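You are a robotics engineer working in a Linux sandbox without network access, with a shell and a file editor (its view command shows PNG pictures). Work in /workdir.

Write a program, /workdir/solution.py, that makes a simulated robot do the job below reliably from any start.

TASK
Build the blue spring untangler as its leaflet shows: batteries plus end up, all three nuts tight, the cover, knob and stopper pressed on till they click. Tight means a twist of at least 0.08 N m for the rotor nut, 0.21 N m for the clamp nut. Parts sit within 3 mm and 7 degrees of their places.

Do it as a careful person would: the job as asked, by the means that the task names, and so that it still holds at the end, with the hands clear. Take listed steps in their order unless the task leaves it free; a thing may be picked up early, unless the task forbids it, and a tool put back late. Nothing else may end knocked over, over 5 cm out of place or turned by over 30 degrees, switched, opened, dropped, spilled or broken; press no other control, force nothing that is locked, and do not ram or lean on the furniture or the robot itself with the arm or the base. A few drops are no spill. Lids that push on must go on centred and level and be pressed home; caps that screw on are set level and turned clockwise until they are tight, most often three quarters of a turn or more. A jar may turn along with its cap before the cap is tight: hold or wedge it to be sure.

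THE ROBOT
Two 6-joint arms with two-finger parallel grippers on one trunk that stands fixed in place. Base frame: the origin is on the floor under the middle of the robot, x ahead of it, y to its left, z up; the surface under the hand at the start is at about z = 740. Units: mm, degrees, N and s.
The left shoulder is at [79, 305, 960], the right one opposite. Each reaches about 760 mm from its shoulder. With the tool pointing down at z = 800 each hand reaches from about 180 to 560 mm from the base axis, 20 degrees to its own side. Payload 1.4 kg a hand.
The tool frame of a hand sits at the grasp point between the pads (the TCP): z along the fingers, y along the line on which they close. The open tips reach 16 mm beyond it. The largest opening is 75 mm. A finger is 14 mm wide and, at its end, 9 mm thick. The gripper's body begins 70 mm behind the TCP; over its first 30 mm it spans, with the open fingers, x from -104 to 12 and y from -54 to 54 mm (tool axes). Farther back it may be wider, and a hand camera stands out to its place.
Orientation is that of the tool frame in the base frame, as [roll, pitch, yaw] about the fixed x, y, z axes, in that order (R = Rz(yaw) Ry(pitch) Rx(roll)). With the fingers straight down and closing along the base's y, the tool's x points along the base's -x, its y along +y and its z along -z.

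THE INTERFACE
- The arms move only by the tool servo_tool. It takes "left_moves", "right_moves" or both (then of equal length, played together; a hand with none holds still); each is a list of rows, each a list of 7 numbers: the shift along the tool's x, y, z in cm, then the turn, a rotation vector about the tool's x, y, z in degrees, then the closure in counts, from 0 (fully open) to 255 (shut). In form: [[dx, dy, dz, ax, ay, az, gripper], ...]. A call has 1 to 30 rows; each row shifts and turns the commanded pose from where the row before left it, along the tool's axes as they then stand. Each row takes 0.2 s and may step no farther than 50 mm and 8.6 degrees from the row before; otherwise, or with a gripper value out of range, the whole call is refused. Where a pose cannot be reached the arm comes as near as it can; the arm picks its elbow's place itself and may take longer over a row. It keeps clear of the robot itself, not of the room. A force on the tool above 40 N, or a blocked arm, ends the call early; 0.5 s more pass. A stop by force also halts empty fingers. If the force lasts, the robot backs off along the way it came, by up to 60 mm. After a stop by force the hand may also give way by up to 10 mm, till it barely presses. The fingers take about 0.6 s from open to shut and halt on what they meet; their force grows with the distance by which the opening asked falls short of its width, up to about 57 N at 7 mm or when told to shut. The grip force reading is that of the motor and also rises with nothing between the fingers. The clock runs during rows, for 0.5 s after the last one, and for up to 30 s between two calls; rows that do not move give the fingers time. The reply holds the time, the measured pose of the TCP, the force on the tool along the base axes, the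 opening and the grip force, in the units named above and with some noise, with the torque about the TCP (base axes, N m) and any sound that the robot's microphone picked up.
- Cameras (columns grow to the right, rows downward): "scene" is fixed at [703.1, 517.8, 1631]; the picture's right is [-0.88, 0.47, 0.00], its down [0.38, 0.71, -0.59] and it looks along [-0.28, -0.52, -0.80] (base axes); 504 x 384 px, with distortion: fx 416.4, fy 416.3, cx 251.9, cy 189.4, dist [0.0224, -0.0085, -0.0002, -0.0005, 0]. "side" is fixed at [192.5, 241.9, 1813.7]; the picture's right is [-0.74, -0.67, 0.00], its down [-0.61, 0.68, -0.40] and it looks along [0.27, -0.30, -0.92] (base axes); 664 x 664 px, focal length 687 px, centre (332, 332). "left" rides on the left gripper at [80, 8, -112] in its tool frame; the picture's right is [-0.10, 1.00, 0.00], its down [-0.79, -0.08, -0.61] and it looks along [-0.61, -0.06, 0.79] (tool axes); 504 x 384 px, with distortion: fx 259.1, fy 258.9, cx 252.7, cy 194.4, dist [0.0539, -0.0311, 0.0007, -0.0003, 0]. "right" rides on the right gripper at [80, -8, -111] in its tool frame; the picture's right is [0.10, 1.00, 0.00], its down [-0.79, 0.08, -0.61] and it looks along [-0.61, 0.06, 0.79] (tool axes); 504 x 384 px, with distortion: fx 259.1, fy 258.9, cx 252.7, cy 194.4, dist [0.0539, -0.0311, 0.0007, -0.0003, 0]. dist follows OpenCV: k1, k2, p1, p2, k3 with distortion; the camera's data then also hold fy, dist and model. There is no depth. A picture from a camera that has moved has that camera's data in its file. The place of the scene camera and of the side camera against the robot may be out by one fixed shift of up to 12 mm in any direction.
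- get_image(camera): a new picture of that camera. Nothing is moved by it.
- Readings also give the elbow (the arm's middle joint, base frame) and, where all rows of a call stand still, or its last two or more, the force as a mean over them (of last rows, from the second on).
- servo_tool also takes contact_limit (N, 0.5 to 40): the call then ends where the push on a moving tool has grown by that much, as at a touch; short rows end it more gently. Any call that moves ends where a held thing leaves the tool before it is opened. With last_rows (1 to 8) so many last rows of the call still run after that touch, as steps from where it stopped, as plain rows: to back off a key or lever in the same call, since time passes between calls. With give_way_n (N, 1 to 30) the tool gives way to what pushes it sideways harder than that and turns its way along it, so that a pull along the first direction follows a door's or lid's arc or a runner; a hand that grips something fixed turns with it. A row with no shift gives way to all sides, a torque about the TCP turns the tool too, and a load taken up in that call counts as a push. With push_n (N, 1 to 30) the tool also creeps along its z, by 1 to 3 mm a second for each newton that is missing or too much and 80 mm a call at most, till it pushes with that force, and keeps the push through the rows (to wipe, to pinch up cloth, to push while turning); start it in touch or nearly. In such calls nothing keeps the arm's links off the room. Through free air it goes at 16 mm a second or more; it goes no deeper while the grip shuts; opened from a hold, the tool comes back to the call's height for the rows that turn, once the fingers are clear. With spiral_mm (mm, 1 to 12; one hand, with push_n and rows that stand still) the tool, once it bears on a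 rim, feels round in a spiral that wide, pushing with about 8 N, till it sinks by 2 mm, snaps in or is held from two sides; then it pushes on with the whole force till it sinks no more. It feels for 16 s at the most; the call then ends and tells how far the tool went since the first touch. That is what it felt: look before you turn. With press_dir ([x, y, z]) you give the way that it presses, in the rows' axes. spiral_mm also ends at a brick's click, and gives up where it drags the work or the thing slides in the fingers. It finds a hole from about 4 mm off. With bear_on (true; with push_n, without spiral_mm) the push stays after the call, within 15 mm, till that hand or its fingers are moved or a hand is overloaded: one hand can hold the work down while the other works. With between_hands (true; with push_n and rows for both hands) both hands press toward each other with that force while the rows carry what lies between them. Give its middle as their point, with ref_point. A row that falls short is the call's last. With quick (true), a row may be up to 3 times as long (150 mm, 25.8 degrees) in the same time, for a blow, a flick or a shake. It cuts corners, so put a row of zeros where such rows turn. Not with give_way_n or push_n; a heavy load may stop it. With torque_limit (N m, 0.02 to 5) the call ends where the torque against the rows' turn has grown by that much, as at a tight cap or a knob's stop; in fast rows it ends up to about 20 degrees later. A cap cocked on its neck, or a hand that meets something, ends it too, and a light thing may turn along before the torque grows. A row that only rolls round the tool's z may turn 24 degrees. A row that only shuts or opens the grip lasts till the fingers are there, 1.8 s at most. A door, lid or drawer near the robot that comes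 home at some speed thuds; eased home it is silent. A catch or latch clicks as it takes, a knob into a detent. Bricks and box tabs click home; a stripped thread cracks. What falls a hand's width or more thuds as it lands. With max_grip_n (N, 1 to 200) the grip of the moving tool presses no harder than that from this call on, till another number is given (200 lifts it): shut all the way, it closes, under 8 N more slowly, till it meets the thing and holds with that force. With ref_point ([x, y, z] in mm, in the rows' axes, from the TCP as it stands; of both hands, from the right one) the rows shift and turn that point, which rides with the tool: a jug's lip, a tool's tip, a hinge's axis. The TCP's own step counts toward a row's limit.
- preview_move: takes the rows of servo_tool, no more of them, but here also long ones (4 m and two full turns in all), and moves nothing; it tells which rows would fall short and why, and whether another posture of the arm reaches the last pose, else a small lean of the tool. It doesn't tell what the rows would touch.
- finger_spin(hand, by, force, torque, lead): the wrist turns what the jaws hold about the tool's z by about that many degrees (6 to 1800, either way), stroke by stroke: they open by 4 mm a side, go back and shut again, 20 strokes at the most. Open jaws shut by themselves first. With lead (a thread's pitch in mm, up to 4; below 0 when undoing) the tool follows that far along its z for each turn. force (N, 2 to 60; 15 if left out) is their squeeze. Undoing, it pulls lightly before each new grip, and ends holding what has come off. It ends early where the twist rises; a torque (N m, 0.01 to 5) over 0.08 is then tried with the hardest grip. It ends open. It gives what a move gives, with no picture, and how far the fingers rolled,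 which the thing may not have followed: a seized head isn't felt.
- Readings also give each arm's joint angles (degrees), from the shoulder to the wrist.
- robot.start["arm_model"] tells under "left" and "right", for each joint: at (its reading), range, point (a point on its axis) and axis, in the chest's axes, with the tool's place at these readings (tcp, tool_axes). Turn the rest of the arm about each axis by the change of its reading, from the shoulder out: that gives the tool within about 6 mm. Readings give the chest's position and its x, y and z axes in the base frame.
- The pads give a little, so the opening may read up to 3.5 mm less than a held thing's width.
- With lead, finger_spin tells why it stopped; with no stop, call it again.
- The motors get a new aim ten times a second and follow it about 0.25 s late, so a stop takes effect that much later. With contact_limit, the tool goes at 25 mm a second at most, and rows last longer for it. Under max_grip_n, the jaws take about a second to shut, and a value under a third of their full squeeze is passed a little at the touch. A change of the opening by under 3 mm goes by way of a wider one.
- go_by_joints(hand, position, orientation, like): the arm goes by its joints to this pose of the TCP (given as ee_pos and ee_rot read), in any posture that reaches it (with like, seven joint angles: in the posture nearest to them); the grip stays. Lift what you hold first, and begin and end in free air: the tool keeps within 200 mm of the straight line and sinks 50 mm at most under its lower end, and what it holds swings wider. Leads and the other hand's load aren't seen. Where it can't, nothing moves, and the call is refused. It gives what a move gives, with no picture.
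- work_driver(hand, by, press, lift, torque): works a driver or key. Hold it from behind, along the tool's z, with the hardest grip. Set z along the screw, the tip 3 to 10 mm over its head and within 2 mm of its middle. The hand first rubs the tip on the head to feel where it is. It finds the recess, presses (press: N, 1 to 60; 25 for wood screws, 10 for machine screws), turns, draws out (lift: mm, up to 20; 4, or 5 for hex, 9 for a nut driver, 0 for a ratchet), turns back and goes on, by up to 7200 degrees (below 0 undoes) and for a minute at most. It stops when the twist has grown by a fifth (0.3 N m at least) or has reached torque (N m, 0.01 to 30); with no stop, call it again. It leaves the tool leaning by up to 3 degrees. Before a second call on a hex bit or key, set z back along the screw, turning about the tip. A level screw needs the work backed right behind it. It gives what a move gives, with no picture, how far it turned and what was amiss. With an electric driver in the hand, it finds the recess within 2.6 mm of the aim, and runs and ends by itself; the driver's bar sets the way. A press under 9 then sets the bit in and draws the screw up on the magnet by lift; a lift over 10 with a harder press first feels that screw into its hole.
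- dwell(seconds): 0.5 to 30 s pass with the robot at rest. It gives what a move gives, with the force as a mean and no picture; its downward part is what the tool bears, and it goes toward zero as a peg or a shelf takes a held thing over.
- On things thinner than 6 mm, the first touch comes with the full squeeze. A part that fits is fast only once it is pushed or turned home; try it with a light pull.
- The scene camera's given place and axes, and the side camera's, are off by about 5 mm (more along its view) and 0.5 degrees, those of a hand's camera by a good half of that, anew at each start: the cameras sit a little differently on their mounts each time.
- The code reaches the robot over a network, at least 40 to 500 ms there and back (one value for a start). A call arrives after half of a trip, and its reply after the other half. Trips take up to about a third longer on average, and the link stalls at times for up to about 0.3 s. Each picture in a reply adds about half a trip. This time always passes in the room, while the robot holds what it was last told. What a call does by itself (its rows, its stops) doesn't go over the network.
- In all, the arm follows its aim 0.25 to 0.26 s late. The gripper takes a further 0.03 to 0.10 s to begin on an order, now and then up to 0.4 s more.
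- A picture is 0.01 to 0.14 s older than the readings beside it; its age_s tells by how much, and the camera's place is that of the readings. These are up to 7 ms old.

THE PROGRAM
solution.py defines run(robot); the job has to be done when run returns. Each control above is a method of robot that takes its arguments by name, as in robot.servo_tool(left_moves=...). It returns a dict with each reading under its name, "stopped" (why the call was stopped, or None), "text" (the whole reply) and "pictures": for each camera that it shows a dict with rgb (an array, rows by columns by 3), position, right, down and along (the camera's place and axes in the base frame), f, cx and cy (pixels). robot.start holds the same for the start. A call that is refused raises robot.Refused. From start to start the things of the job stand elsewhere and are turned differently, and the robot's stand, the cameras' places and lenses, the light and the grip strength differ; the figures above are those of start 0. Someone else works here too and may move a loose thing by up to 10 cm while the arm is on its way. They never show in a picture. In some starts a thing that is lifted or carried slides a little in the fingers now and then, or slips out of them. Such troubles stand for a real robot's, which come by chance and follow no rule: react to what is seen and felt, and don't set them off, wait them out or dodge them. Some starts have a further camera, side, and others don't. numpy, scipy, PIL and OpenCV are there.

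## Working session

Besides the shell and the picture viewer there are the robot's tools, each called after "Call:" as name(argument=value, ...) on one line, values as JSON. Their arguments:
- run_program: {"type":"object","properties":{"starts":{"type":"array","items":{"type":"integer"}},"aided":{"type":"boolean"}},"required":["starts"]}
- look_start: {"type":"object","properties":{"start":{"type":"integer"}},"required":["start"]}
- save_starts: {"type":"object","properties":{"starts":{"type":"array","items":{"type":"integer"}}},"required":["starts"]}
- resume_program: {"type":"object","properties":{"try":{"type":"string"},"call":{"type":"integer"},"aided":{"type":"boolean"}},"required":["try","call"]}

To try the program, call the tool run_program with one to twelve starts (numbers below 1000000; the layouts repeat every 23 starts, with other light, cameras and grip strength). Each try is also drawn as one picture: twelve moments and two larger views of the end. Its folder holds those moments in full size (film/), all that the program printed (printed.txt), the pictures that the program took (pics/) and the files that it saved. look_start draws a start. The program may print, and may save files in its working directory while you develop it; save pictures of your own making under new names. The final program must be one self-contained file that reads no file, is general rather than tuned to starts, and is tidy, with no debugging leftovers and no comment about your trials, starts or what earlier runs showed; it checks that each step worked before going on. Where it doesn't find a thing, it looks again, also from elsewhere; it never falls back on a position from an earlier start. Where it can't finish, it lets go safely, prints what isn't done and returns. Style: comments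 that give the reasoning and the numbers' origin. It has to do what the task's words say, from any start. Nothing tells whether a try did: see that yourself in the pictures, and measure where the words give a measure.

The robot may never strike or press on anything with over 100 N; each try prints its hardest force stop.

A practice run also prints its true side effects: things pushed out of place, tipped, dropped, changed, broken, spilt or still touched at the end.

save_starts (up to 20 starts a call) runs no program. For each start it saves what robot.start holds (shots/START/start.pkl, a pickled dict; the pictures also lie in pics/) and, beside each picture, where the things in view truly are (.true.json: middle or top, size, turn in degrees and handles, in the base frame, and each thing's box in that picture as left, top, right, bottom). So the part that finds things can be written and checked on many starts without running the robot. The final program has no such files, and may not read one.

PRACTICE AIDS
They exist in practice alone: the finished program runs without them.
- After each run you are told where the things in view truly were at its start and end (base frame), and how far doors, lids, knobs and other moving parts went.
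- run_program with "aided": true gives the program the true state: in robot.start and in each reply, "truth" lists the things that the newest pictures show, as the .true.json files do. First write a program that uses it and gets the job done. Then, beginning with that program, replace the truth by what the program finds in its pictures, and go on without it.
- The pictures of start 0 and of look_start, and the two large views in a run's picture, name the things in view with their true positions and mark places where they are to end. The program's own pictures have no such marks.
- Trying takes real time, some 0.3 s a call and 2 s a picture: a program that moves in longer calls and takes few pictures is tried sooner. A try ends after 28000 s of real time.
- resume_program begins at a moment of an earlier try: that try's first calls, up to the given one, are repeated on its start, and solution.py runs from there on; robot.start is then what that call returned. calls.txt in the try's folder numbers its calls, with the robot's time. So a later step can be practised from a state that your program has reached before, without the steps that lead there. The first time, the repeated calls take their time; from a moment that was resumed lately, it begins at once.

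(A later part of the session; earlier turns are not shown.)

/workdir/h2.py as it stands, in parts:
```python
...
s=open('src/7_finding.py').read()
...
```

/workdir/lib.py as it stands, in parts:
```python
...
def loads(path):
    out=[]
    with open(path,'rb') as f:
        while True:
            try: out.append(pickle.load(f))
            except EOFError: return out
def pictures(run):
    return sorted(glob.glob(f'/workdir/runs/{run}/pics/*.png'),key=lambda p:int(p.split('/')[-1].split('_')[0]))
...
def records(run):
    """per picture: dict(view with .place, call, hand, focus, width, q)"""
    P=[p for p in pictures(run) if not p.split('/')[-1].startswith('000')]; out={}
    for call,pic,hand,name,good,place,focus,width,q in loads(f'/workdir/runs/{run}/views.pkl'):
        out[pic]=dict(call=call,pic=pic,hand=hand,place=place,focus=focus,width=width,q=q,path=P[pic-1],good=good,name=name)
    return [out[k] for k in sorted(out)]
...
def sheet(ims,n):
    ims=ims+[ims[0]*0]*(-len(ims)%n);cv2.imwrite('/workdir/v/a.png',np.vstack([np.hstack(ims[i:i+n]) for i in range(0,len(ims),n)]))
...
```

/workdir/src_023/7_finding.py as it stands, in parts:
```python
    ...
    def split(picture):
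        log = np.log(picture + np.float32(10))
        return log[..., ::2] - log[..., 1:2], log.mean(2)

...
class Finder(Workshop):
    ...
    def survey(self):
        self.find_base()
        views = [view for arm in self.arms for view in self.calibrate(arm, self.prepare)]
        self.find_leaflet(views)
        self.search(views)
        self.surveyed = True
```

```bash
cd /workdir && cat src/7_finding.py
```

```text
# ---------------------------------------------------------------- finding the parts

def ramp(x, none, full):
    return np.clip((x - none) / (full - none), 0, 1)


def colours(rgb, grey, table):
    """How well each pixel fits each of the kit's colours, from 0 to 1; the masks show grey fingers and the table.

    Logarithms of red and blue over green don't change with the light. Hues and least strengths are those
    measured on the parts; wood has hue -45 and strength 0.3. Where the table shines it is as grey as a part,
    so a grey part must also stand out from the table round it.
    """
    def split(picture):
        log = np.log(picture + np.float32(10))
        return log[..., ::2] - log[..., 1:2], log.mean(2)

    bare = np.where(table[..., None], rgb, np.median(rgb[table], 0).astype(np.uint8))[::4, ::4]
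    tint, light = split(cv2.GaussianBlur(rgb.astype(np.float32), (0, 0), 0.7))
    usual_tint, usual_light = split(cv2.resize(cv2.medianBlur(bare.copy(), 37), rgb.shape[1::-1]))
    light, odd, tint = light - usual_light, norm(tint - usual_tint), tint - np.median(tint[grey], 0)
    hue, strength = np.degrees(np.arctan2(tint[..., 1], tint[..., 0])), norm(tint)
    paint = {name: ramp(np.abs(wrap(hue - middle)), 1.6 * wide, wide) * ramp(strength, 0.6 * least, least)
             for name, middle, wide, least in (('red', -6, 17, 0.6), ('green', -142, 25, 0.4), ('yellow', -74, 13, 0.7),
                                               ('purple', 63, 25, 0.35), ('wood', -48, 25, 0.18))}
    stands_out = ramp(np.hypot(light / 0.35, odd / 0.17), 0.5, 1)
    steel = ramp(strength, 0.3, 0.2) * ramp(tint[..., 0] - tint[..., 1], 0.3, 0.15) * stands_out
    return dict(paint, steel=steel, dark=steel * ramp(light, 0.3, 0), light=steel * ramp(light, -0.2, 0.2))


def ranked(trials, count=None):
    """The trials whose first entry is highest, in that order."""
    return sorted(trials, key=lambda trial: -trial[0])[:count]


def headings(kind, rest, step):
    """The turns about the vertical that give a part in this rest another look."""
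    if lean(rest) % 170 > 10:
        return range(0, 180 if kind is PEG else 360, step)
    return range(0, 360 // kind.fold, step) if kind.fold else [0]


class Finder(Workshop):
    """Finds parts by their colour and outline in one picture, and proves them by their edges in several.

    A part seen clearly scores over 0.7 and one in poor light over 0.55; shadows, sheen and parts taken for
    other parts mostly stay under 0.55. So a middling score counts only once no better has turned up.
    """

    GRID = np.dstack(np.meshgrid(np.arange(*AREA[:2], 2.0), np.arange(*AREA[2:], 2.0), [15.0]))
    SURE, LIKELY, WORTH_A_LOOK = 0.66, 0.53, 0.42
    ALIKE = (DIAL, SPACER)  # of one colour and girth, so that either is tried wherever one is sought

    def grid(self):
        return move(self.room, self.GRID)

    def prepare(self, view):
        """Give a picture what the finder needs: the camera's place in the base's frame, and the colours."""
        view.place, to_camera = inv(self.belief.base()) @ view.T, inv(view.T)
        view.hidden = view.outline(union([arm.mesh() for arm in self.arms] + [SLAB]).at(to_camera), 4)
        grey = view.outline(fingers(view.arm.width).at(to_camera @ view.arm.tool().T)) > 0
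        P = move(inv(view.place), self.grid())
        view.grid = view.pixel(P)
        view.near = (P[..., 2] > 50) & (norm(P) < 520) & view.free(view.grid.reshape(-1, 2)).reshape(P.shape[:2])
        table = np.zeros_like(view.hidden)
        table[tuple(view.grid[view.near].astype(int).T[::-1])] = 1
        covered = view.outline((BASE + LEAFLET.at(self.leaflet)).at(inv(view.place)))
        table = cv2.dilate(table, np.ones((5, 5))) > covered
        view.paint = colours(view.rgb, grey, table | (table.sum() < 100))
        return view

    def stage(self, views):
        """Note in each picture what is known to stand in it, and mark the pixels where that might pass for a part.

        The base's blue and the tray pass for none (0), the plate only for light ones (1), the rest for any (2).
        """
        meshes = [BASE, FURNITURE.at(self.room), LEAFLET.at(self.leaflet)] + [part.mesh() for part in self.parts]
        marks = [2 * (BASE.tone < 1), 2 * (FURNITURE.V[FURNITURE.F, 0].max(1) > TRAY[1]), 2]
        marks += [2 - (part.kind is PLATE) for part in self.parts]
        marks = np.concatenate([np.full(len(mesh.F), mark) for mesh, mark in zip(meshes, marks)])
        scenery = union(meshes)
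        for view in views:
            seen = scenery.at(inv(view.place))
            view.scene, view.marks = Scene(seen), 2 * view.hidden + view.outline(seen, 2, marks)

    @staticmethod
    def unexplained(view, kind):
        """The paint of this kind's colour, where nothing that is known accounts for it."""
        return np.float32(np.where(view.marks > (kind.colour not in ('light', 'steel')), 0.15, view.paint[kind.colour]))

    def find_leaflet(self, views):
        """Its foot is where wood gives way to paper; it stands within 25 mm and 8 degrees of its usual place."""
        poses = np.vstack([LEAFLET_PLACE @ shift(x, 0, 0) @ Rz(np.arange(-8, 8.1, 0.5)) for x in range(-26, 27, 2)])
        along, wood, paper = np.arange(-240, 241, 4.0), 0, 0
        foot = np.outer(along, [0, 1, 0, 0]) + [0, 0, 0, 1]
        for view in views:
            before, on = (view.pixel(np.einsum('nij,kj->nki', inv(view.place) @ poses, foot + offset)[..., :3])
                          for offset in ([-3, 0, 0, 0], [1.2, 0, 3, 0]))
            seen = sample(view.paint['wood'], before) * view.free(on.reshape(-1, 2)).reshape(len(poses), -1).all(0)
            wood, paper = wood + seen, paper + seen * sample(view.paint['light'], on)
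        k = np.argmax(paper[:, np.abs(along) < 185].sum(1))
        y = max(range(-20, 21, 2), key=lambda y: (paper - 0.4 * wood)[k, np.abs(along - y) < 214].sum() - abs(y) / 100)
        self.leaflet = poses[k] @ shift(0, y, 0)

    def patches(self, view, kind):
        """Unexplained patches of the kind's colour and about its size: how promising each is, and its grid cell."""
        flat, size = sample(self.unexplained(view, kind), view.grid), (kind.radius + kind.height / 2) / 6
        blob = (cv2.GaussianBlur(flat, (0, 0), size) - cv2.GaussianBlur(flat, (0, 0), 2.2 * size)) * view.near
        peaks = np.argwhere((blob > 0.12) & (blob == cv2.dilate(blob, np.ones((int(3 * size) | 1,) * 2))))
        far = norm(self.GRID[tuple(peaks.T)] - move(inv(self.room), view.place[:3, 3]))
        return sorted(zip(blob[tuple(peaks.T)] - far / 1500, map(tuple, peaks)))[-4:]

    @staticmethod
    def match(view, paint, kind, rest, pixel, floor):
        """How well the outline of a part that lies so fits the paint near this pixel, and its pose where it does."""
        def lying(pixel):
            ray = view.rays(pixel)[0] @ view.place[:3, :3].T
            at = view.place[:3, 3] + ray * (floor + move(rest, kind.middle)[2] - view.place[2, 3]) / min(ray[2], -0.1)
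            return shift(*at[:2], floor) @ rest

        mask = view.outline(kind.mesh.at(inv(view.place) @ lying(pixel)), values=2 - kind.painted(rest))
        u, v, w, h = cv2.boundingRect(mask)
        if min(w, h) < 3 or not (mask == 1).any():
            return 0, rest
        mask, reach = np.pad(mask[v:v + h, u:u + w], 3), 4 + max(w, h) // 3
        inside, ring = mask == 1, cv2.dilate(mask, np.ones((7, 7))) * (mask == 0) > 0
        window = cv2.getRectSubPix(paint, (w + 6 + 2 * reach, h + 6 + 2 * reach), (u + (w - 1) / 2, v + (h - 1) / 2))
        score = cv2.matchTemplate(window, np.float32(inside / inside.sum() - 0.8 * ring / ring.sum()), cv2.TM_CCORR)
        _, best, _, offset = cv2.minMaxLoc(score)
        return best, lying(pixel + offset - reach)

    @staticmethod
    def showing(view, part):
        """The share of the part's painted faces that is in sight, and how much of that has the right colour."""
        kind, T = part.kind, inv(view.place) @ part.T
        P = move(T, kind.middle + (kind.points[::1 + len(kind.points) // 80] - kind.middle) * 0.85)
        if P[:, 2].min() < 30 or norm(P[0]) > 520:
            return 0, 0
        face, far = Scene(kind.mesh.at(T)).cast(P)
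        painted = (face >= 0) & kind.painted(part.T)[face]
        clear = painted & view.free(view.pixel(P)) & (view.scene.cast(P)[1] > far - 0.01)
        if not clear.any():
            return 0, 0
        return clear.sum() / painted.sum(), sample(view.paint[kind.colour], view.pixel(P[clear])[None]).mean()

    def verify(self, kind, T, views, reach=0):
        """Move a part to where its edges fit all these views best; with reach (px), from farther off.

        Returns the evidence, which grows with the edges found and so tells like poses apart, the score, and the part.
        """
        belief, middle, seen = Belief('part', 'camera'), shift(*move(T, kind.middle)), []
        tilt = 5 if kind in self.fallen else 0.7
        belief.reset('part', middle, spread((5, 5, 4 if len(views) > 1 else 1), (tilt, tilt, 8)))

        def predict():
            return belief['camera'].inv() @ belief['part'] @ (inv(middle) @ T)

        for view in views:
            belief.reset('camera', view.place, spread(1.5, 0.35))
            expected, doubt = predict().T, belief.doubt(predict())
            start = best_shift(view, kind.mesh, expected, reach, view.scene) if reach else None
            fit = Fit(view, kind.mesh, expected, doubt, view.scene, start)
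            seen.append((fit.proof * min(self.showing(view, Part(kind, view.place @ fit.T))[1] + 0.4, 1), fit.count))
            if fit.share > 0.5:
                belief.learn(predict, fit, doubt)
        score, count = np.array(seen).T
        chance = 0.45 + 0.06 * (lean(T) > 10) + 0.06 * (lean(T) > 150)  # standing is by far the likeliest way to lie
        part = Part(kind, belief.value['part'] @ inv(middle) @ T)
        return (score - chance) @ count, score @ count ** 0.5 / (np.sum(count ** 0.5) + 1), part

    def footing(self, kind, view, cell):
        """The height of what a part stands on that is seen at this cell.

        That is what lies behind it in the picture; but the plate and the tray, both 9 mm high, are so small that
        it is better to ask what would be straight under the part if it stood that high.
        """
        eye, point = view.place[:3, 3], move(self.room, self.GRID[cell])
        foot = eye + (point - eye) * (eye[2] - TRAY_TOP - kind.middle[2]) / (eye[2] - point[2]) - kind.middle
        P = move(inv(view.place), [foot, point])
        under, behind = move(view.place, P * np.minimum(view.scene.cast(P)[1], 2)[:, None])[:, 2]
        return max(behind if max(under, behind) > TRAY_TOP + 3 else under, 0)

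    def prove(self, kind, view, cell, views):
        """The score and the pose of a part of this kind at this cell of a view, by it and the three nearest others."""
        paint, floor = self.unexplained(view, kind), self.footing(kind, view, cell)
        matches = [ranked(self.match(view, paint, kind, Rz(yaw) @ rest, view.grid[cell], floor)
                          for yaw in headings(kind, rest, 30))[0]
                   for rest in (kind.rests if kind in self.fallen else kind.usual)]
        least = max(0.25, max(score for score, _ in matches) - 0.2)
        trials = [self.verify(kind, T, [view], 6) for score, T in matches if score > least and floor < HOUSING + 30]
        trials = [trial for trial in ranked(trials, 2) if trial[1] > 0.35]
        if not trials:
            return 0, None
        for _, _, part in list(trials):
            middle = shift(*part.middle())
            trials += [self.verify(kind, middle @ Rz(yaw) @ inv(middle) @ part.T, [view])
                       for yaw in headings(kind, part.T, 18 if lean(part.T) % 170 < 10 else 180)[1:]]
        part = ranked(trials)[0][2]
        others = [other for other in sorted(views, key=lambda other: norm(other.place[:3, 3] - part.middle()))
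                  if other is not view and self.showing(other, part)[0] > 0.7][:3]
        _, score, part = ranked(self.verify(kind, part.T, [view] + others, 5) for _, _, part in ranked(trials, 4))[0]
        # the base's shaded sides and hollows look much like grey parts, and only a dropped one is likely to be there
        return score - 0.15 * (kind not in self.fallen and norm(self.HULL[:, :2] - part.middle()[:2]).min() < 4), part

    def reconsider(self, score, part, views):
        """A near view that shows a doubtful part counts as much as all that went before."""
        for view in views:
            if norm(view.place[:3, 3] - part.middle()) < 380 and self.showing(view, part)[0] > 0.7:
                score = (score + self.verify(part.kind, part.T, [view], 5)[1]) / 2
        return score, part

    def behind_leaflet(self, P):
        return inside(move(inv(self.leaflet), P), 0, 300, -200, 200)

    def ground(self, part):
        """Set the part down exactly on what is under it, if it rests nearly so; whether it could be there at all."""
        kind, others = part.kind, [other for other in self.parts if other is not part]
        clouds = [self.HULL, move(self.room, self.STORES)] + [other.points() for other in others]
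        clouds = [P[norm(P[:, :2] - part.middle()[:2]) < 70] for P in clouds]
        rest = max(kind.rests, key=lambda rest: rest[2, :3] @ part.T[2, :3])
        turn = part.T[:3, :3] @ rest[:3, :3].T
        if lean(turn) < 4:
            low, footprint = part.points()[:, 2].min(), cKDTree(part.points()[:, :2])
            tops = [P[footprint.query(P[:, :2])[0] < 1.5, 2].max(initial=0) for P in clouds]
            floor = max([0] + [top for top in tops if top < low + 5])
            if floor > low - 6:
                part.T = shift(*part.middle()[:2], floor) @ Rz(bearing(turn[:, 0])) @ rest
        inner, P = move(part.T, kind.middle + (kind.points - kind.middle) * 0.7), np.vstack(clouds)
        apart = all(norm(other.middle() - part.middle()) > min(kind.radius, 12) for other in others)
        middle = part.middle()
        shut_away = self.behind_leaflet(middle) or inside(middle, *HOUSING_SIDES) and middle[2] < HOUSING
        return apart and not shut_away and (not len(P) or np.mean(cKDTree(P).query(inner)[0] < 2) < 0.15)

    def admit(self, score, part):
        """Add a part if it could be there; one seen less well that it touches or doubles is to be found anew."""
        known, part.score, doubles = self.parts, score, part.kind not in self.missing()
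        self.parts = [other for other in known if other.score > score - 0.05
                      or part.gap(other) > 2 and not (doubles and other.kind is part.kind)]
        self.parts = self.parts + [part] if part.kind in self.missing() and self.ground(part) else known
        return part in self.parts

    def find(self, fresh, views):
        """Add the missing parts that the fresh views show; returns the doubtful ones.

        The plate comes first, since others may stand on it, and then the most promising.
        """
        self.stage(views)
        patches = [(promise + (kind is PLATE), cell, kind, view)
                   for view in fresh for kind in self.missing() for promise, cell in self.patches(view, kind)]
        doubtful, known = [], set(self.parts)
        for _, cell, kind, view in ranked(patches):
            if kind not in self.missing() or view.marks[tuple(view.grid[cell].astype(int)[::-1])] == 2:
                continue
            rivals = self.ALIKE if kind in self.ALIKE else [kind]
            for score, part in ranked(self.prove(rival, view, cell, views) for rival in rivals):
                if score > self.SURE and self.admit(score, part):
                    known.add(part)
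                    self.stage(views)
                    break
                if score > self.WORTH_A_LOOK:
                    doubtful.append((score, part))
        for part in self.unfitted():
            self.ground(part)
        return doubtful + (self.find(views, views) if len(known) > len(self.parts) else [])

    def visit(self, points, elevations, distances, views):
        """A picture of these points (base's frame), from a side that the views don't show, by the arm better placed."""
        points, best = move(self.belief.base(), points), (np.inf, None, None)
        sights = [sight for sight in (points.mean(0) - view.T[:3, 3] for view in views) if norm(sight) < 380]
        for arm in sorted(self.arms, key=lambda arm: norm(points.mean(0) - shoulder(arm.side))):
            cost, q = self.vantage(arm, points, elevations, distances, sights, worst=best[0])
            best = best if q is None else (cost, q, arm)
        _, q, arm = best
        if arm is None:
            raise Setback('there is no place to look from')
        arm.opening = 75
        self.travel(arm, q)
        view = arm.view()
        self.see_base(view)
        return self.prepare(view)

    def accept(self, doubtful, least):
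        for score, part in ranked(doubtful):
            if score > least and part.kind in self.missing():
                self.admit(score, part)

    def search(self, views, near=None):
        """Look about until no part is missing: closely at doubtful things, else where one is likeliest to be yet.

        That is where little has been seen, and near the place where one went missing. After a while, a part
        may also have been knocked over.
        """
        cells, fresh, doubtful, looked = self.grid()[2::5, 2::5].reshape(-1, 3), views, [], []
        free = cKDTree(move(inv(self.belief.base()), self.obstacles(parts=[]))).query(cells)[0] > 14
        hope = 1.0 * (free & (cells[:, 0] < 205) & ~self.behind_leaflet(cells))
        if near is not None:
            hope = 0.02 * hope + np.exp(-(norm(cells[:, :2] - near[:2]) / 90) ** 2)
        for turn in range(36):
            if turn == (16 if near is None else 4):
                self.fallen, fresh = self.fallen + self.missing(), views
            doubtful = self.find(fresh, views) + [self.reconsider(score, part, fresh[-1:]) for score, part in doubtful
                                                  if part.kind in self.missing()]
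            self.accept(doubtful, max(self.SURE - 0.013 * turn, self.LIKELY))
            if not self.missing():
                return
            for view in fresh:
                P = move(inv(view.place), cells)
                seen = view.near[2::5, 2::5].ravel().copy()
                seen[seen] = view.scene.cast(P[seen])[1] > 0.98
                hope *= 1 - 0.85 * seen * ramp(norm(P), 520, 330)
            leads = [(score, part) for score, part in doubtful if part.kind in self.missing() and self.ground(part)
                     and sum(norm(part.middle() - point) < 20 for point in looked) < 2]
            score, part = ranked(leads + [(0, None)])[0]
            if part and (score > self.LIKELY or turn % 3 == 2):
                points, distances = part.points()[::12], (180, 230, 290)
            else:
                chart = hope.reshape(self.GRID[2::5, 2::5].shape[:2])
                heap = cv2.GaussianBlur(chart, (0, 0), 4, borderType=cv2.BORDER_CONSTANT)
                close = norm(cells - cells[np.argmax(heap)]) < 75
                points = cells[close][np.argsort(-hope[close])[:60:2]]
                distances, hope = (250, 310, 370), hope * np.where(close, 0.6, 1)
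            looked.append(points.mean(0))
            try:
                fresh = [self.visit(points, (60, 45, 75), distances, views)]
            except Setback:
                fresh = []
            views = views[-13:] + fresh
        raise Hopeless('not to be found: ' + ', '.join(kind.name for kind in self.missing()))

    def inspect(self, part):
        """Find a loose part anew in close pictures from two sides, and any that these show to be gone."""
        views = []
        for elevations in ((55, 40), (35, 50)):
            views.append(self.visit(part.points()[::12], elevations, (170, 220, 280, 340), views))
        self.stage(views)
        for other in list(self.parts):
            colour = [share for sight, share in (self.showing(view, other) for view in views) if sight > 0.8]
            if other is part or not other.fitted and colour and max(colour) < 0.15:
                self.parts.remove(other)
        self.stage(views)
        again = self.verify(part.kind, part.T, views, 6)[1:]
        doubtful = self.find(views, views) + [again]
        self.accept([trial for trial in doubtful if norm(trial[1].middle() - part.middle()) < 12], self.LIKELY)
        if self.missing():
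            self.search(views, part.middle())
        return min((other for other in self.unfitted() if other.kind is part.kind),
                   key=lambda other: norm(other.middle() - part.middle()))

    def survey(self):
        self.find_base()
        views = [view for arm in self.arms for view in self.calibrate(arm, self.prepare)]
        self.find_leaflet(views)
        self.search(views)
        self.surveyed = True
```

View /workdir/v/a.png

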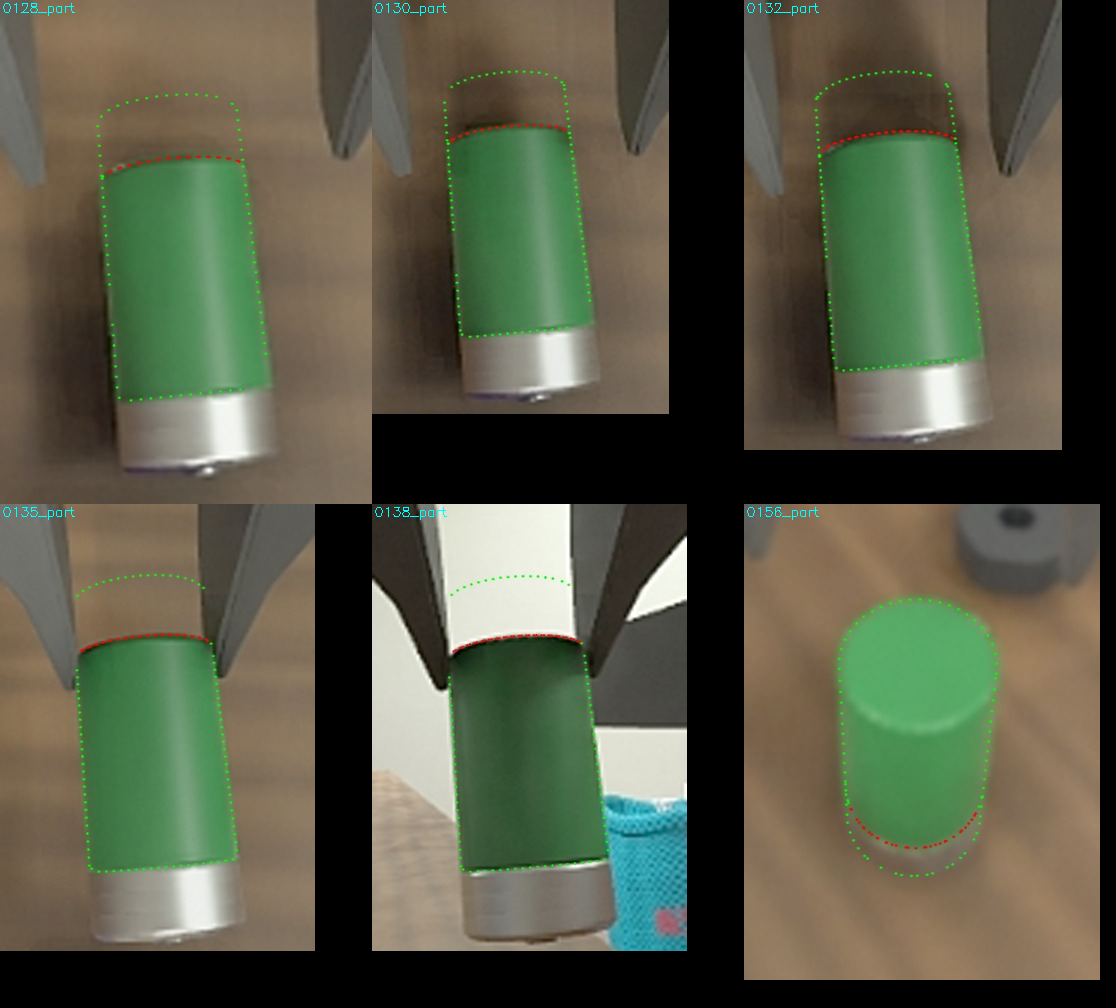

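```bash
cd /workdir && cat src/2_shapes.py | sed -n 95,270p; cat g7.py
```

```text
def soft_box(x0, x1, y0, y1, z0, z1, radius):
    """A box whose upright and upper edges are rounded."""
    top = [(radius * (1 - math.cos(a)), z1 - radius * (1 - math.sin(a))) for a in np.radians([0, 30, 60, 90])]
    return block(x0, x1, y0, y1, [(0, z0)] + top, radius)


def frame(x, y, a, b, z0, z1, wall):
    """A wall round a rectangle of half sides a and b, with a 1 mm lead-in."""
    return block(x - a, x + a, y - b, y + b, [(0, z0), (0, z1), (wall - 1, z1), (wall, z1 - 1), (wall, z0)], tube=True)


def rod(radius, z0, z1, at=(0, 0), n=16):
    return lathe([(radius, z0), (radius, z1 - 0.8), (radius - 0.8, z1)], at, n=n)


def ring(outer, inner, z0, z1, at=(0, 0), n=32, arc=None):
    return lathe([(outer, z0), (outer, z1), (inner + 0.6, z1), (inner, z1 - 0.6), (inner, z0)], at, True, n, arc)


def toned(tone, piece):
    return piece + (tone,)


def placed(T, piece):
    return move(T, piece[0]), piece[1]


# ---------------------------------------------------------------- the kit
# All sizes were measured by fitting these shapes to pictures of the kit. The base's frame lies on the
# table under the rotor's shaft, with x toward the leaflet; a part's frame lies in the middle of its
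# underside and is turned like the base's once the part is in.

CELLS, KNOB, CUP, CHUTE, POST, SOCKET = (4.4, 102.3), (-81.5, 94.2), -90.2, -49.0, 45.0, 16.0
DECK, HOUSING, HOUSING_SIDES = 10.0, 55.9, (-59.4, 37.4, -58, 58)

BASE = Mesh(soft_box(-118, 44.7, -65.8, 132.4, 0, DECK, 1.5),
            soft_box(*HOUSING_SIDES, DECK, HOUSING, 4.1),
            soft_box(-104.2, -58, 70.2, 119.8, DECK, 28.5, 4.9),
            toned(0, rod(2.6, 28.5, 37.9, KNOB, 12)),
            block(-32.4, 41.2, 81.5, 123.3, [(0, DECK), (0, 35.6), (4.5, 35.6), (4.5, DECK)], tube=True),
            toned(0.35, frame(*CELLS, 32.3, 16.4, DECK, 42.7, 2.6)),
            toned(0.35, box(2.9, 5.9, 89.8, 115, DECK, 42.2)),
            frame(CUP, 0, 24.7, 26.7, DECK, 14.8, 3.4),
            frame(CHUTE, 0, 8.5, 11.6, HOUSING, 63.2, 3.5),
            toned(0, rod(3.8, HOUSING, 141.9, (0, POST))),
            toned(0, rod(3.8, HOUSING, 141.9, (0, -POST))),
            toned(0, block(-3.8, 3.8, -5.4, 5.4, [(0, HOUSING), (0, 73.7), (1, 74.7)])),
            toned(0, rod(2.8, 74.7, 86.8, n=12)),
            ring(31.9, 27.3, HOUSING, 63.5, n=28, arc=(-150, 150)))

# What else stands on the bench, in the base's frame: the bench top, the stretch of it where the parts
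# lie, the parts' wooden tray, and (drawn large) the twine, the spools and the next kit.
BENCH, AREA, TRAY = (-262, 300, -430, 420), (-275, 240, -415, 435), (-193, -59, -250, -106)
TRAY_TOP = 9.0
FURNITURE = Mesh(box(*TRAY, 0, TRAY_TOP + 1), lathe([(50, 0), (50, 30)], (258, 338), n=16),
                 box(230, 320, -520, -205, 0, 90), box(-140, 110, -600, -440, 0, 130))
LEAFLET, LEAFLET_PLACE = Mesh(placed(Ry(22), box(0, 4, -215, 215, 0, 330))), shift(118, 35, 0)


class Kind:
    """A sort of part: its shape, its colour, and how it may be held and may lie.

    fold: how many turns about z leave it the same (0: all). zone: the heights between which pads find a hold.
    floor: the fingers stay above this. widths: how wide it is for each heading of the hand (degrees from the
    part's x) that finds a hold; one number if all do. rests: how it may lie besides standing; rare: how it may
    after a fall. flat: how far from its middle a flat side still gives a hold. wall: an open end is held by its
    wall, this far from the middle. bare: above this height it is bare metal.
    """

    def __init__(self, name, colour, fold, zone, floor, widths, rests, *pieces, rare=(), flat=0, wall=0, bare=99):
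        self.name, self.colour, self.fold, self.zone, self.floor = name, colour, fold, zone, floor
        self.widths = widths if isinstance(widths, dict) else dict.fromkeys(range(0, 360, 10), widths)
        self.mesh, self.flat, self.wall, self.bare = Mesh(*pieces), flat, wall, bare
        self.points = self.mesh.points(3)
        self.height, self.radius = self.mesh.V[:, 2].max(), norm(self.mesh.V[:, :2]).max()
        self.middle = np.array([0, 0, self.height / 2])
        self.rests = [self.resting(R) for R in (np.eye(4),) + rests + rare]
        self.usual = self.rests[:1 + len(rests)]

    def painted(self, T):
        """Which faces show the kind's colour; the upright faces of steel mirror the table."""
        if self.colour == 'steel':
            return self.mesh.N @ T[2, :3] > 0.5
        return self.mesh.V[self.mesh.F, 2].min(1) < self.bare

    def resting(self, R):
        """The part turned by R, with its middle over the origin and its lowest point level with that."""
        x, y, _ = move(R, self.middle)
        return shift(-x, -y, -move(R, self.mesh.V)[:, 2].min()) @ R


def oblong(across_y, across_x):
    return {0: across_y, 90: across_x, 180: across_y, 270: across_x}


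SIDE, OVER = Ry(90), Ry(180)
SLOPE = shift(-0.7, 0, 13.2) @ Ry(-6.2)
CELL = Kind('battery', 'green', 0, (33, 47), 35, 25.2, (SIDE,),
            toned(0.5, lathe([(11.8, 0), (12.6, 0.8), (12.6, 37.2)])),
            rod(12.62, 37.2, 48.3, n=32), lathe([(3.2, 48.3), (3.2, 50)], n=12), rare=(OVER,), bare=37)
DIAL = Kind('speed knob', 'yellow', 0, (3, 15.5), 3, 25.6, (SIDE,),
            lathe([(12.7, 0), (12.7, 15.8), (11.2, 17.3)]))
COVER = Kind('battery cover', 'dark', 2, (6, 26), 8, {0: 39.8, 180: 39.8}, (Rx(90),),
             box(-36.5, 36.5, -19.9, 19.9, 0, 27.3), flat=28)
SPACER = Kind('spacer', 'yellow', 0, (1, 9.5), 2, 23.6, (),
              ring(11.7, 7.2, 0, 9.9))
ROTOR = Kind('rotor', 'light', 2, (1, 8.5), 2, 45.5, (),
             toned(0, lathe([(22.75, 0), (22.75, 8.9)], n=48)), box(-4.1, 4.1, -5.4, 5.4, 8.9, 8.95),
             *[toned(0, ring(7.1, 4.4, 8.9, 15.8, (0, y), 20)) for y in (SOCKET, -SOCKET)])
ROTOR_NUT = Kind('rotor nut', 'steel', 0, (8, 17.5), 10, 17.8, (SIDE,),
                 toned(0, lathe([(6.3, 0), (6.3, 7.6)], n=20)), toned(0, ring(8.9, 2.6, 7.6, 18, n=24)), rare=(OVER,))
PEG = Kind('peg', 'red', 0, (21, 31), 20.5, 8.4, (SIDE,),
           lathe([(3.1, 0), (4.15, 1.1), (4.15, 31), (3.1, 32.1)], n=20))
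BIN = Kind('cup', 'purple', 2, (16, 35), 14, oblong(46, 42), (SIDE, Rx(90)),
           block(-21, 21, -23, 23, [(0, 0), (0, 36.5), (2.9, 36.5), (2.9, 2)], 5.3, True),
           box(-18, 18, -20, 20, 0, 2), rare=(OVER,), flat=10)
DRUM = Kind('drum', 'yellow', 1, (38, 58), 38, 54, (),
            lathe([(27, 0), (27, 59.6), (23.5, 59.6), (23.5, 0)], tube=True, n=48), box(-32, -23.5, -12.5, 12.5, 0, 7),
            toned(0, lathe([(27.05, 19.8), (27.05, 39.2), (23.45, 39.2), (23.45, 19.8)],
                           tube=True, n=9, arc=(151, 209))))
SLIDE = Kind('chute', 'steel', 1, (14, 25), 13, oblong(26.3, 44), (Rx(69), Rx(-69)),
             placed(SLOPE, box(-21.5, 21.5, -13.2, -9.8, 0, 12)), placed(SLOPE, box(-21.5, 21.5, 9.8, 13.2, 0, 12)),
             placed(SLOPE, box(-21.5, 21.5, -9.8, 9.8, 0, 1.7)), box(-4.8, 4.8, -8.1, 8.1, 0, 14),
             rare=(Ry(-32.2), Ry(44.3), OVER), wall=11.5)
PLATE = Kind('plate', 'light', 2, (1, 8.5), 2, 56, (),
             ring(28, 10, 0, 8.9, n=48), ring(11.2, 4, 0, 8.9, (0, POST), 24), ring(11.2, 4, 0, 8.9, (0, -POST), 24),
             box(-9.2, 9.2, 24, 39, 0, 8.9), box(-9.2, 9.2, -39, -24, 0, 8.9))
CLAMP_NUT = Kind('clamp nut', 'dark', 0, (5, 16.3), 4, 28, (SIDE,),
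                 lathe([(9, 0), (9, 4.6)], n=24), lathe([(13.5, 4.6), (13.5, 16.7)]),
                 toned(0.3, lathe([(3.85, 16.7), (3.85, 16.75)], n=16)), rare=(OVER,))
HOPPER = Kind('hopper', 'red', 0, (32.5, 41.5), 26, 46.7, (Ry(68),),
              lathe([(8.6, 0), (9.5, 1), (9.5, 7.8), (13.4, 7.8), (13.4, 12), (12.4, 12), (23.35, 32), (23.35, 42),
                     (20.2, 42), (20.2, 32), (6.6, 12), (6.6, 0)], tube=True, n=40), rare=(OVER,))
STOPPER = Kind('stopper', 'dark', 0, (14, 25), 11, 14.8, (),
               lathe([(19.6, 0), (19.6, 6)]), lathe([(23.5, 6), (23.5, 9)], n=48), lathe([(6.4, 9), (7.6, 25.3)], n=24))
# the box under the knob, by which the base can be pulled
HANDLE = Kind('base', None, 2, (3, 16), 3, oblong(49.6, 46.2), (), box(-23.1, 23.1, -24.8, 24.8, 0, 18.5))
HANDLE_PLACE = shift(-81.1, 95, DECK)


# ---------------------------------------------------------------- the hand
# A finger's cross sections as the hand's camera shows them: (z, front x, back x, thickness), in the tool's frame.

FINGER = ((-56, 9.7, -77, 22.8), (-35, 6.6, -44.3, 16.9), (-12, 6.9, -26.3, 7), (7, 6.2, -13.3, 4),
          (16.1, 5.9, -6.8, 2.5))
SECTIONS = np.array([[(a, 0.4, z), (a, 0.4 + t, z), (b, 0.4 + t / 2, z), (b, 0.4, z)] for z, a, b, t in FINGER])
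FINGERS = [Mesh(toned(-1, loft(SECTIONS[:, ::side] * [1, side, 1]))) for side in (1, -1)]
PALM = Mesh(box(-104, 12, -56, 56, -100, -56), lathe([(32, -200), (32, -100)], (-44, 0), n=10),
            box(12, 92, -20, 20, -125, -98))
# To the touch the hand is larger than it looks. Felt out with a rod, a finger is a stair of boxes; then come
# the body, the motor and the camera. Each is (x0, x1, y0, y1, z0, z1), a finger's with y counted from its pad.
STAIR = np.array([(-7, 7, 0, 9, 4, 16), (-31, 7, 0, 11.5, -14.5, 4), (-52, 7, 0, 17.5, -34.5, -14.5),
                  (-81, 10, 0, 25, -54, -34.5)])
BODY = np.array([(-112, 12, -56, 56, -100, -54), (-76, -12, -32, 32, -200, -100), (12, 92, -20, 20, -124, -100)])
# the forearm and the wrist, drawn large, in the frames of the elbow and the wrist's pitch
FOREARM_MESH, WRIST_MESH = Mesh(box(0, 290, -42, 42, 15, 100)), Mesh(box(-50, 50, -55, 55, -110, 40))
# The robot keeps about 12 mm from its slab; a hand that got under it could not go straight up.
SLAB = Mesh(box(100, SLAB_FRONT, -435, 435, 838, SLAB_TOP))
KEEP_OFF = Mesh(box(100, SLAB_FRONT + 12, -447, 447, TABLE, SLAB_TOP + 12))
# besides the tips, these can be lowest
HAND_CORNERS = np.vstack([[(x0, y, z1) for x0, *_, z1 in STAIR[1:] for y in (-45, 45)], boxes(BODY).V])


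def fingers(width):
    return FINGERS[0].at(shift(0, width / 2, 0)) + FINGERS[1].at(shift(0, -width / 2, 0))


def hand_gap(P, width, opening):
    """How far a hand that opens from width to opening keeps from the points P (tool frame); negative inside."""
    P, least = P[(np.abs(P - [-10, 0, -92]) < [130, 95, 140]).all(1)], 30.0
    P[:, 1] = np.abs(P[:, 1])
    for solid in np.vstack([STAIR + np.array([0, 0, width, opening, 0, 0]) / 2, BODY]):
        gaps = np.maximum(solid[::2] - P, P - solid[1::2])
        gaps = gaps[gaps.max(1) < least]
        least = (norm(np.maximum(gaps, 0)) + np.minimum(gaps.max(1), 0)).min(initial=least)
    return least
import sys
src=open('g6.py').read().replace("    j.visit=visit\n","""    j.visit=visit
    def prove(kind,view,cell,views,f=j.prove):
        score,p=f(kind,view,cell,views)
        if kind in (DIAL,SPACER) and score>0.42:
            B=true_base(s); d,t=min((norm((np.array(t['centre'])-B[:3,3]-p.middle())[:2]),t['name']) for t in L[s][1])
            print('    ',kind.name,f'{score:.2f}','is',t if d<15 else 'nothing',f'lean {lean(p.T):.0f}')
        return score,p
    j.prove=prove
""")
exec(src)
```

```bash
cd /workdir && ls runs/023_start203/ runs/023_start203/pics | head -70 | tr '\n' ' '; grep -n "prove" runs/023_start203/log.txt | awk -F: '$1>95' | head -5 | cut -c1-200; python3 - <<'E'
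from lib import *
P=[p for p in pictures('023_start203') if not p.split('/')[-1].startswith('000')]
R=records('023_start203')
ims=[cv2.imread(r['path'])[::-1,::-1].copy() for r in R if r['call'] in (50,80,82,91)]
P=[p for p in pictures('023_start193') if not p.split('/')[-1].startswith('000')]
R=records('023_start193')
print([(r['call'],r['pic']) for r in R][15:45])
S=loads('runs/023_start193/survey.pkl'); print([s[0] for s in S])
ims+=[cv2.imread(P[s[0]-1])[::-1,::-1].copy() for s in S if s[0]>30][:5]
sheet(ims,3)
E
```

```text
runs/023_start203/: calls.txt film film.png fits log.txt pics printed.txt solution.py state_0026_battery.pkl state_0078_battery.pkl state_0174_end.pkl survey.pkl views.pkl  runs/023_start203/pics: 000_left.json 000_left.png 000_right.json 000_right.png 000_scene.json 000_scene.png 000_side.json 000_side.png 006_left.json 006_left.png 009_left.json 009_left.png 012_left.json 012_left.png 014_left.json 014_left.png 019_right.json 019_right.png 022_right.json 022_right.png 025_right.json 025_right.png 027_right.json 027_right.png 030_right.json 030_right.png 033_left.json 033_left.png 036_left.json 036_left.png 039_left.json 039_left.png 044_right.json 044_right.png 050_left.json 050_left.png 053_left.json 053_left.png 055_left.json 055_left.png 058_left.json 058_left.png 064_scene.json 064_scene.png 066_left.json 066_left.png 069_left.json 069_left.png 071_left.json 071_left.png 075_left.json 075_left.png 077_left.json 077_left.png 103:  50   196s      prove battery 0.77 [105.3 -20.5  12.8] lean 90.0 yaw -107.3 | err [-1.2  0.1 -0.2] true tilt 90 yaw 164
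108:  54   210s     prove battery 0.79 [128.2 304.3   2.3] lean 0.6 yaw 2.5 | err [-0.6 -0.6  2.2] true tilt 0 yaw -153
154:  82   283s     prove battery 0.75 [103.9 -22.   13.8] lean 90.1 yaw 50.0 | err [-2.  -1.5  0.7] true tilt 90 yaw 164
167:  91   338s     prove battery 0.87 [104.9 -22.8  14.3] lean 91.2 yaw -30.0 | err [-0.8 -1.6  0.8] true tilt 90 yaw 164
180:  99   389s     prove battery 0.86 [104.6 -23.7  15.1] lean 90.9 yaw -27.3 | err [-1.2 -2.5  1.7] true tilt 90 yaw 164
[(39, 16), (41, 17), (44, 18), (48, 19), (49, 20), (51, 21), (52, 22), (55, 23), (56, 24), (62, 25), (63, 26), (65, 27), (67, 28), (70, 29), (72, 30), (75, 31), (84, 33), (86, 34), (88, 35), (90, 36), (92, 37), (94, 38), (96, 39), (98, 40), (100, 41), (102, 42), (105, 43), (107, 44), (109, 45), (111, 46)]
[1, 2, 3, 4, 5, 6, 7, 8, 9, 10, 11, 12, 13, 14, 27, 28, 33, 34, 35, 36, 37, 38, 39, 40, 41, 42, 43, 44, 45, 46, 47, 48, 49, 50, 51, 52, 53, 59, 60, 66, 67, 73, 74, 80, 81, 87, 88, 94, 95, 101, 102, 108, 109, 115, 116, 122, 123]
```

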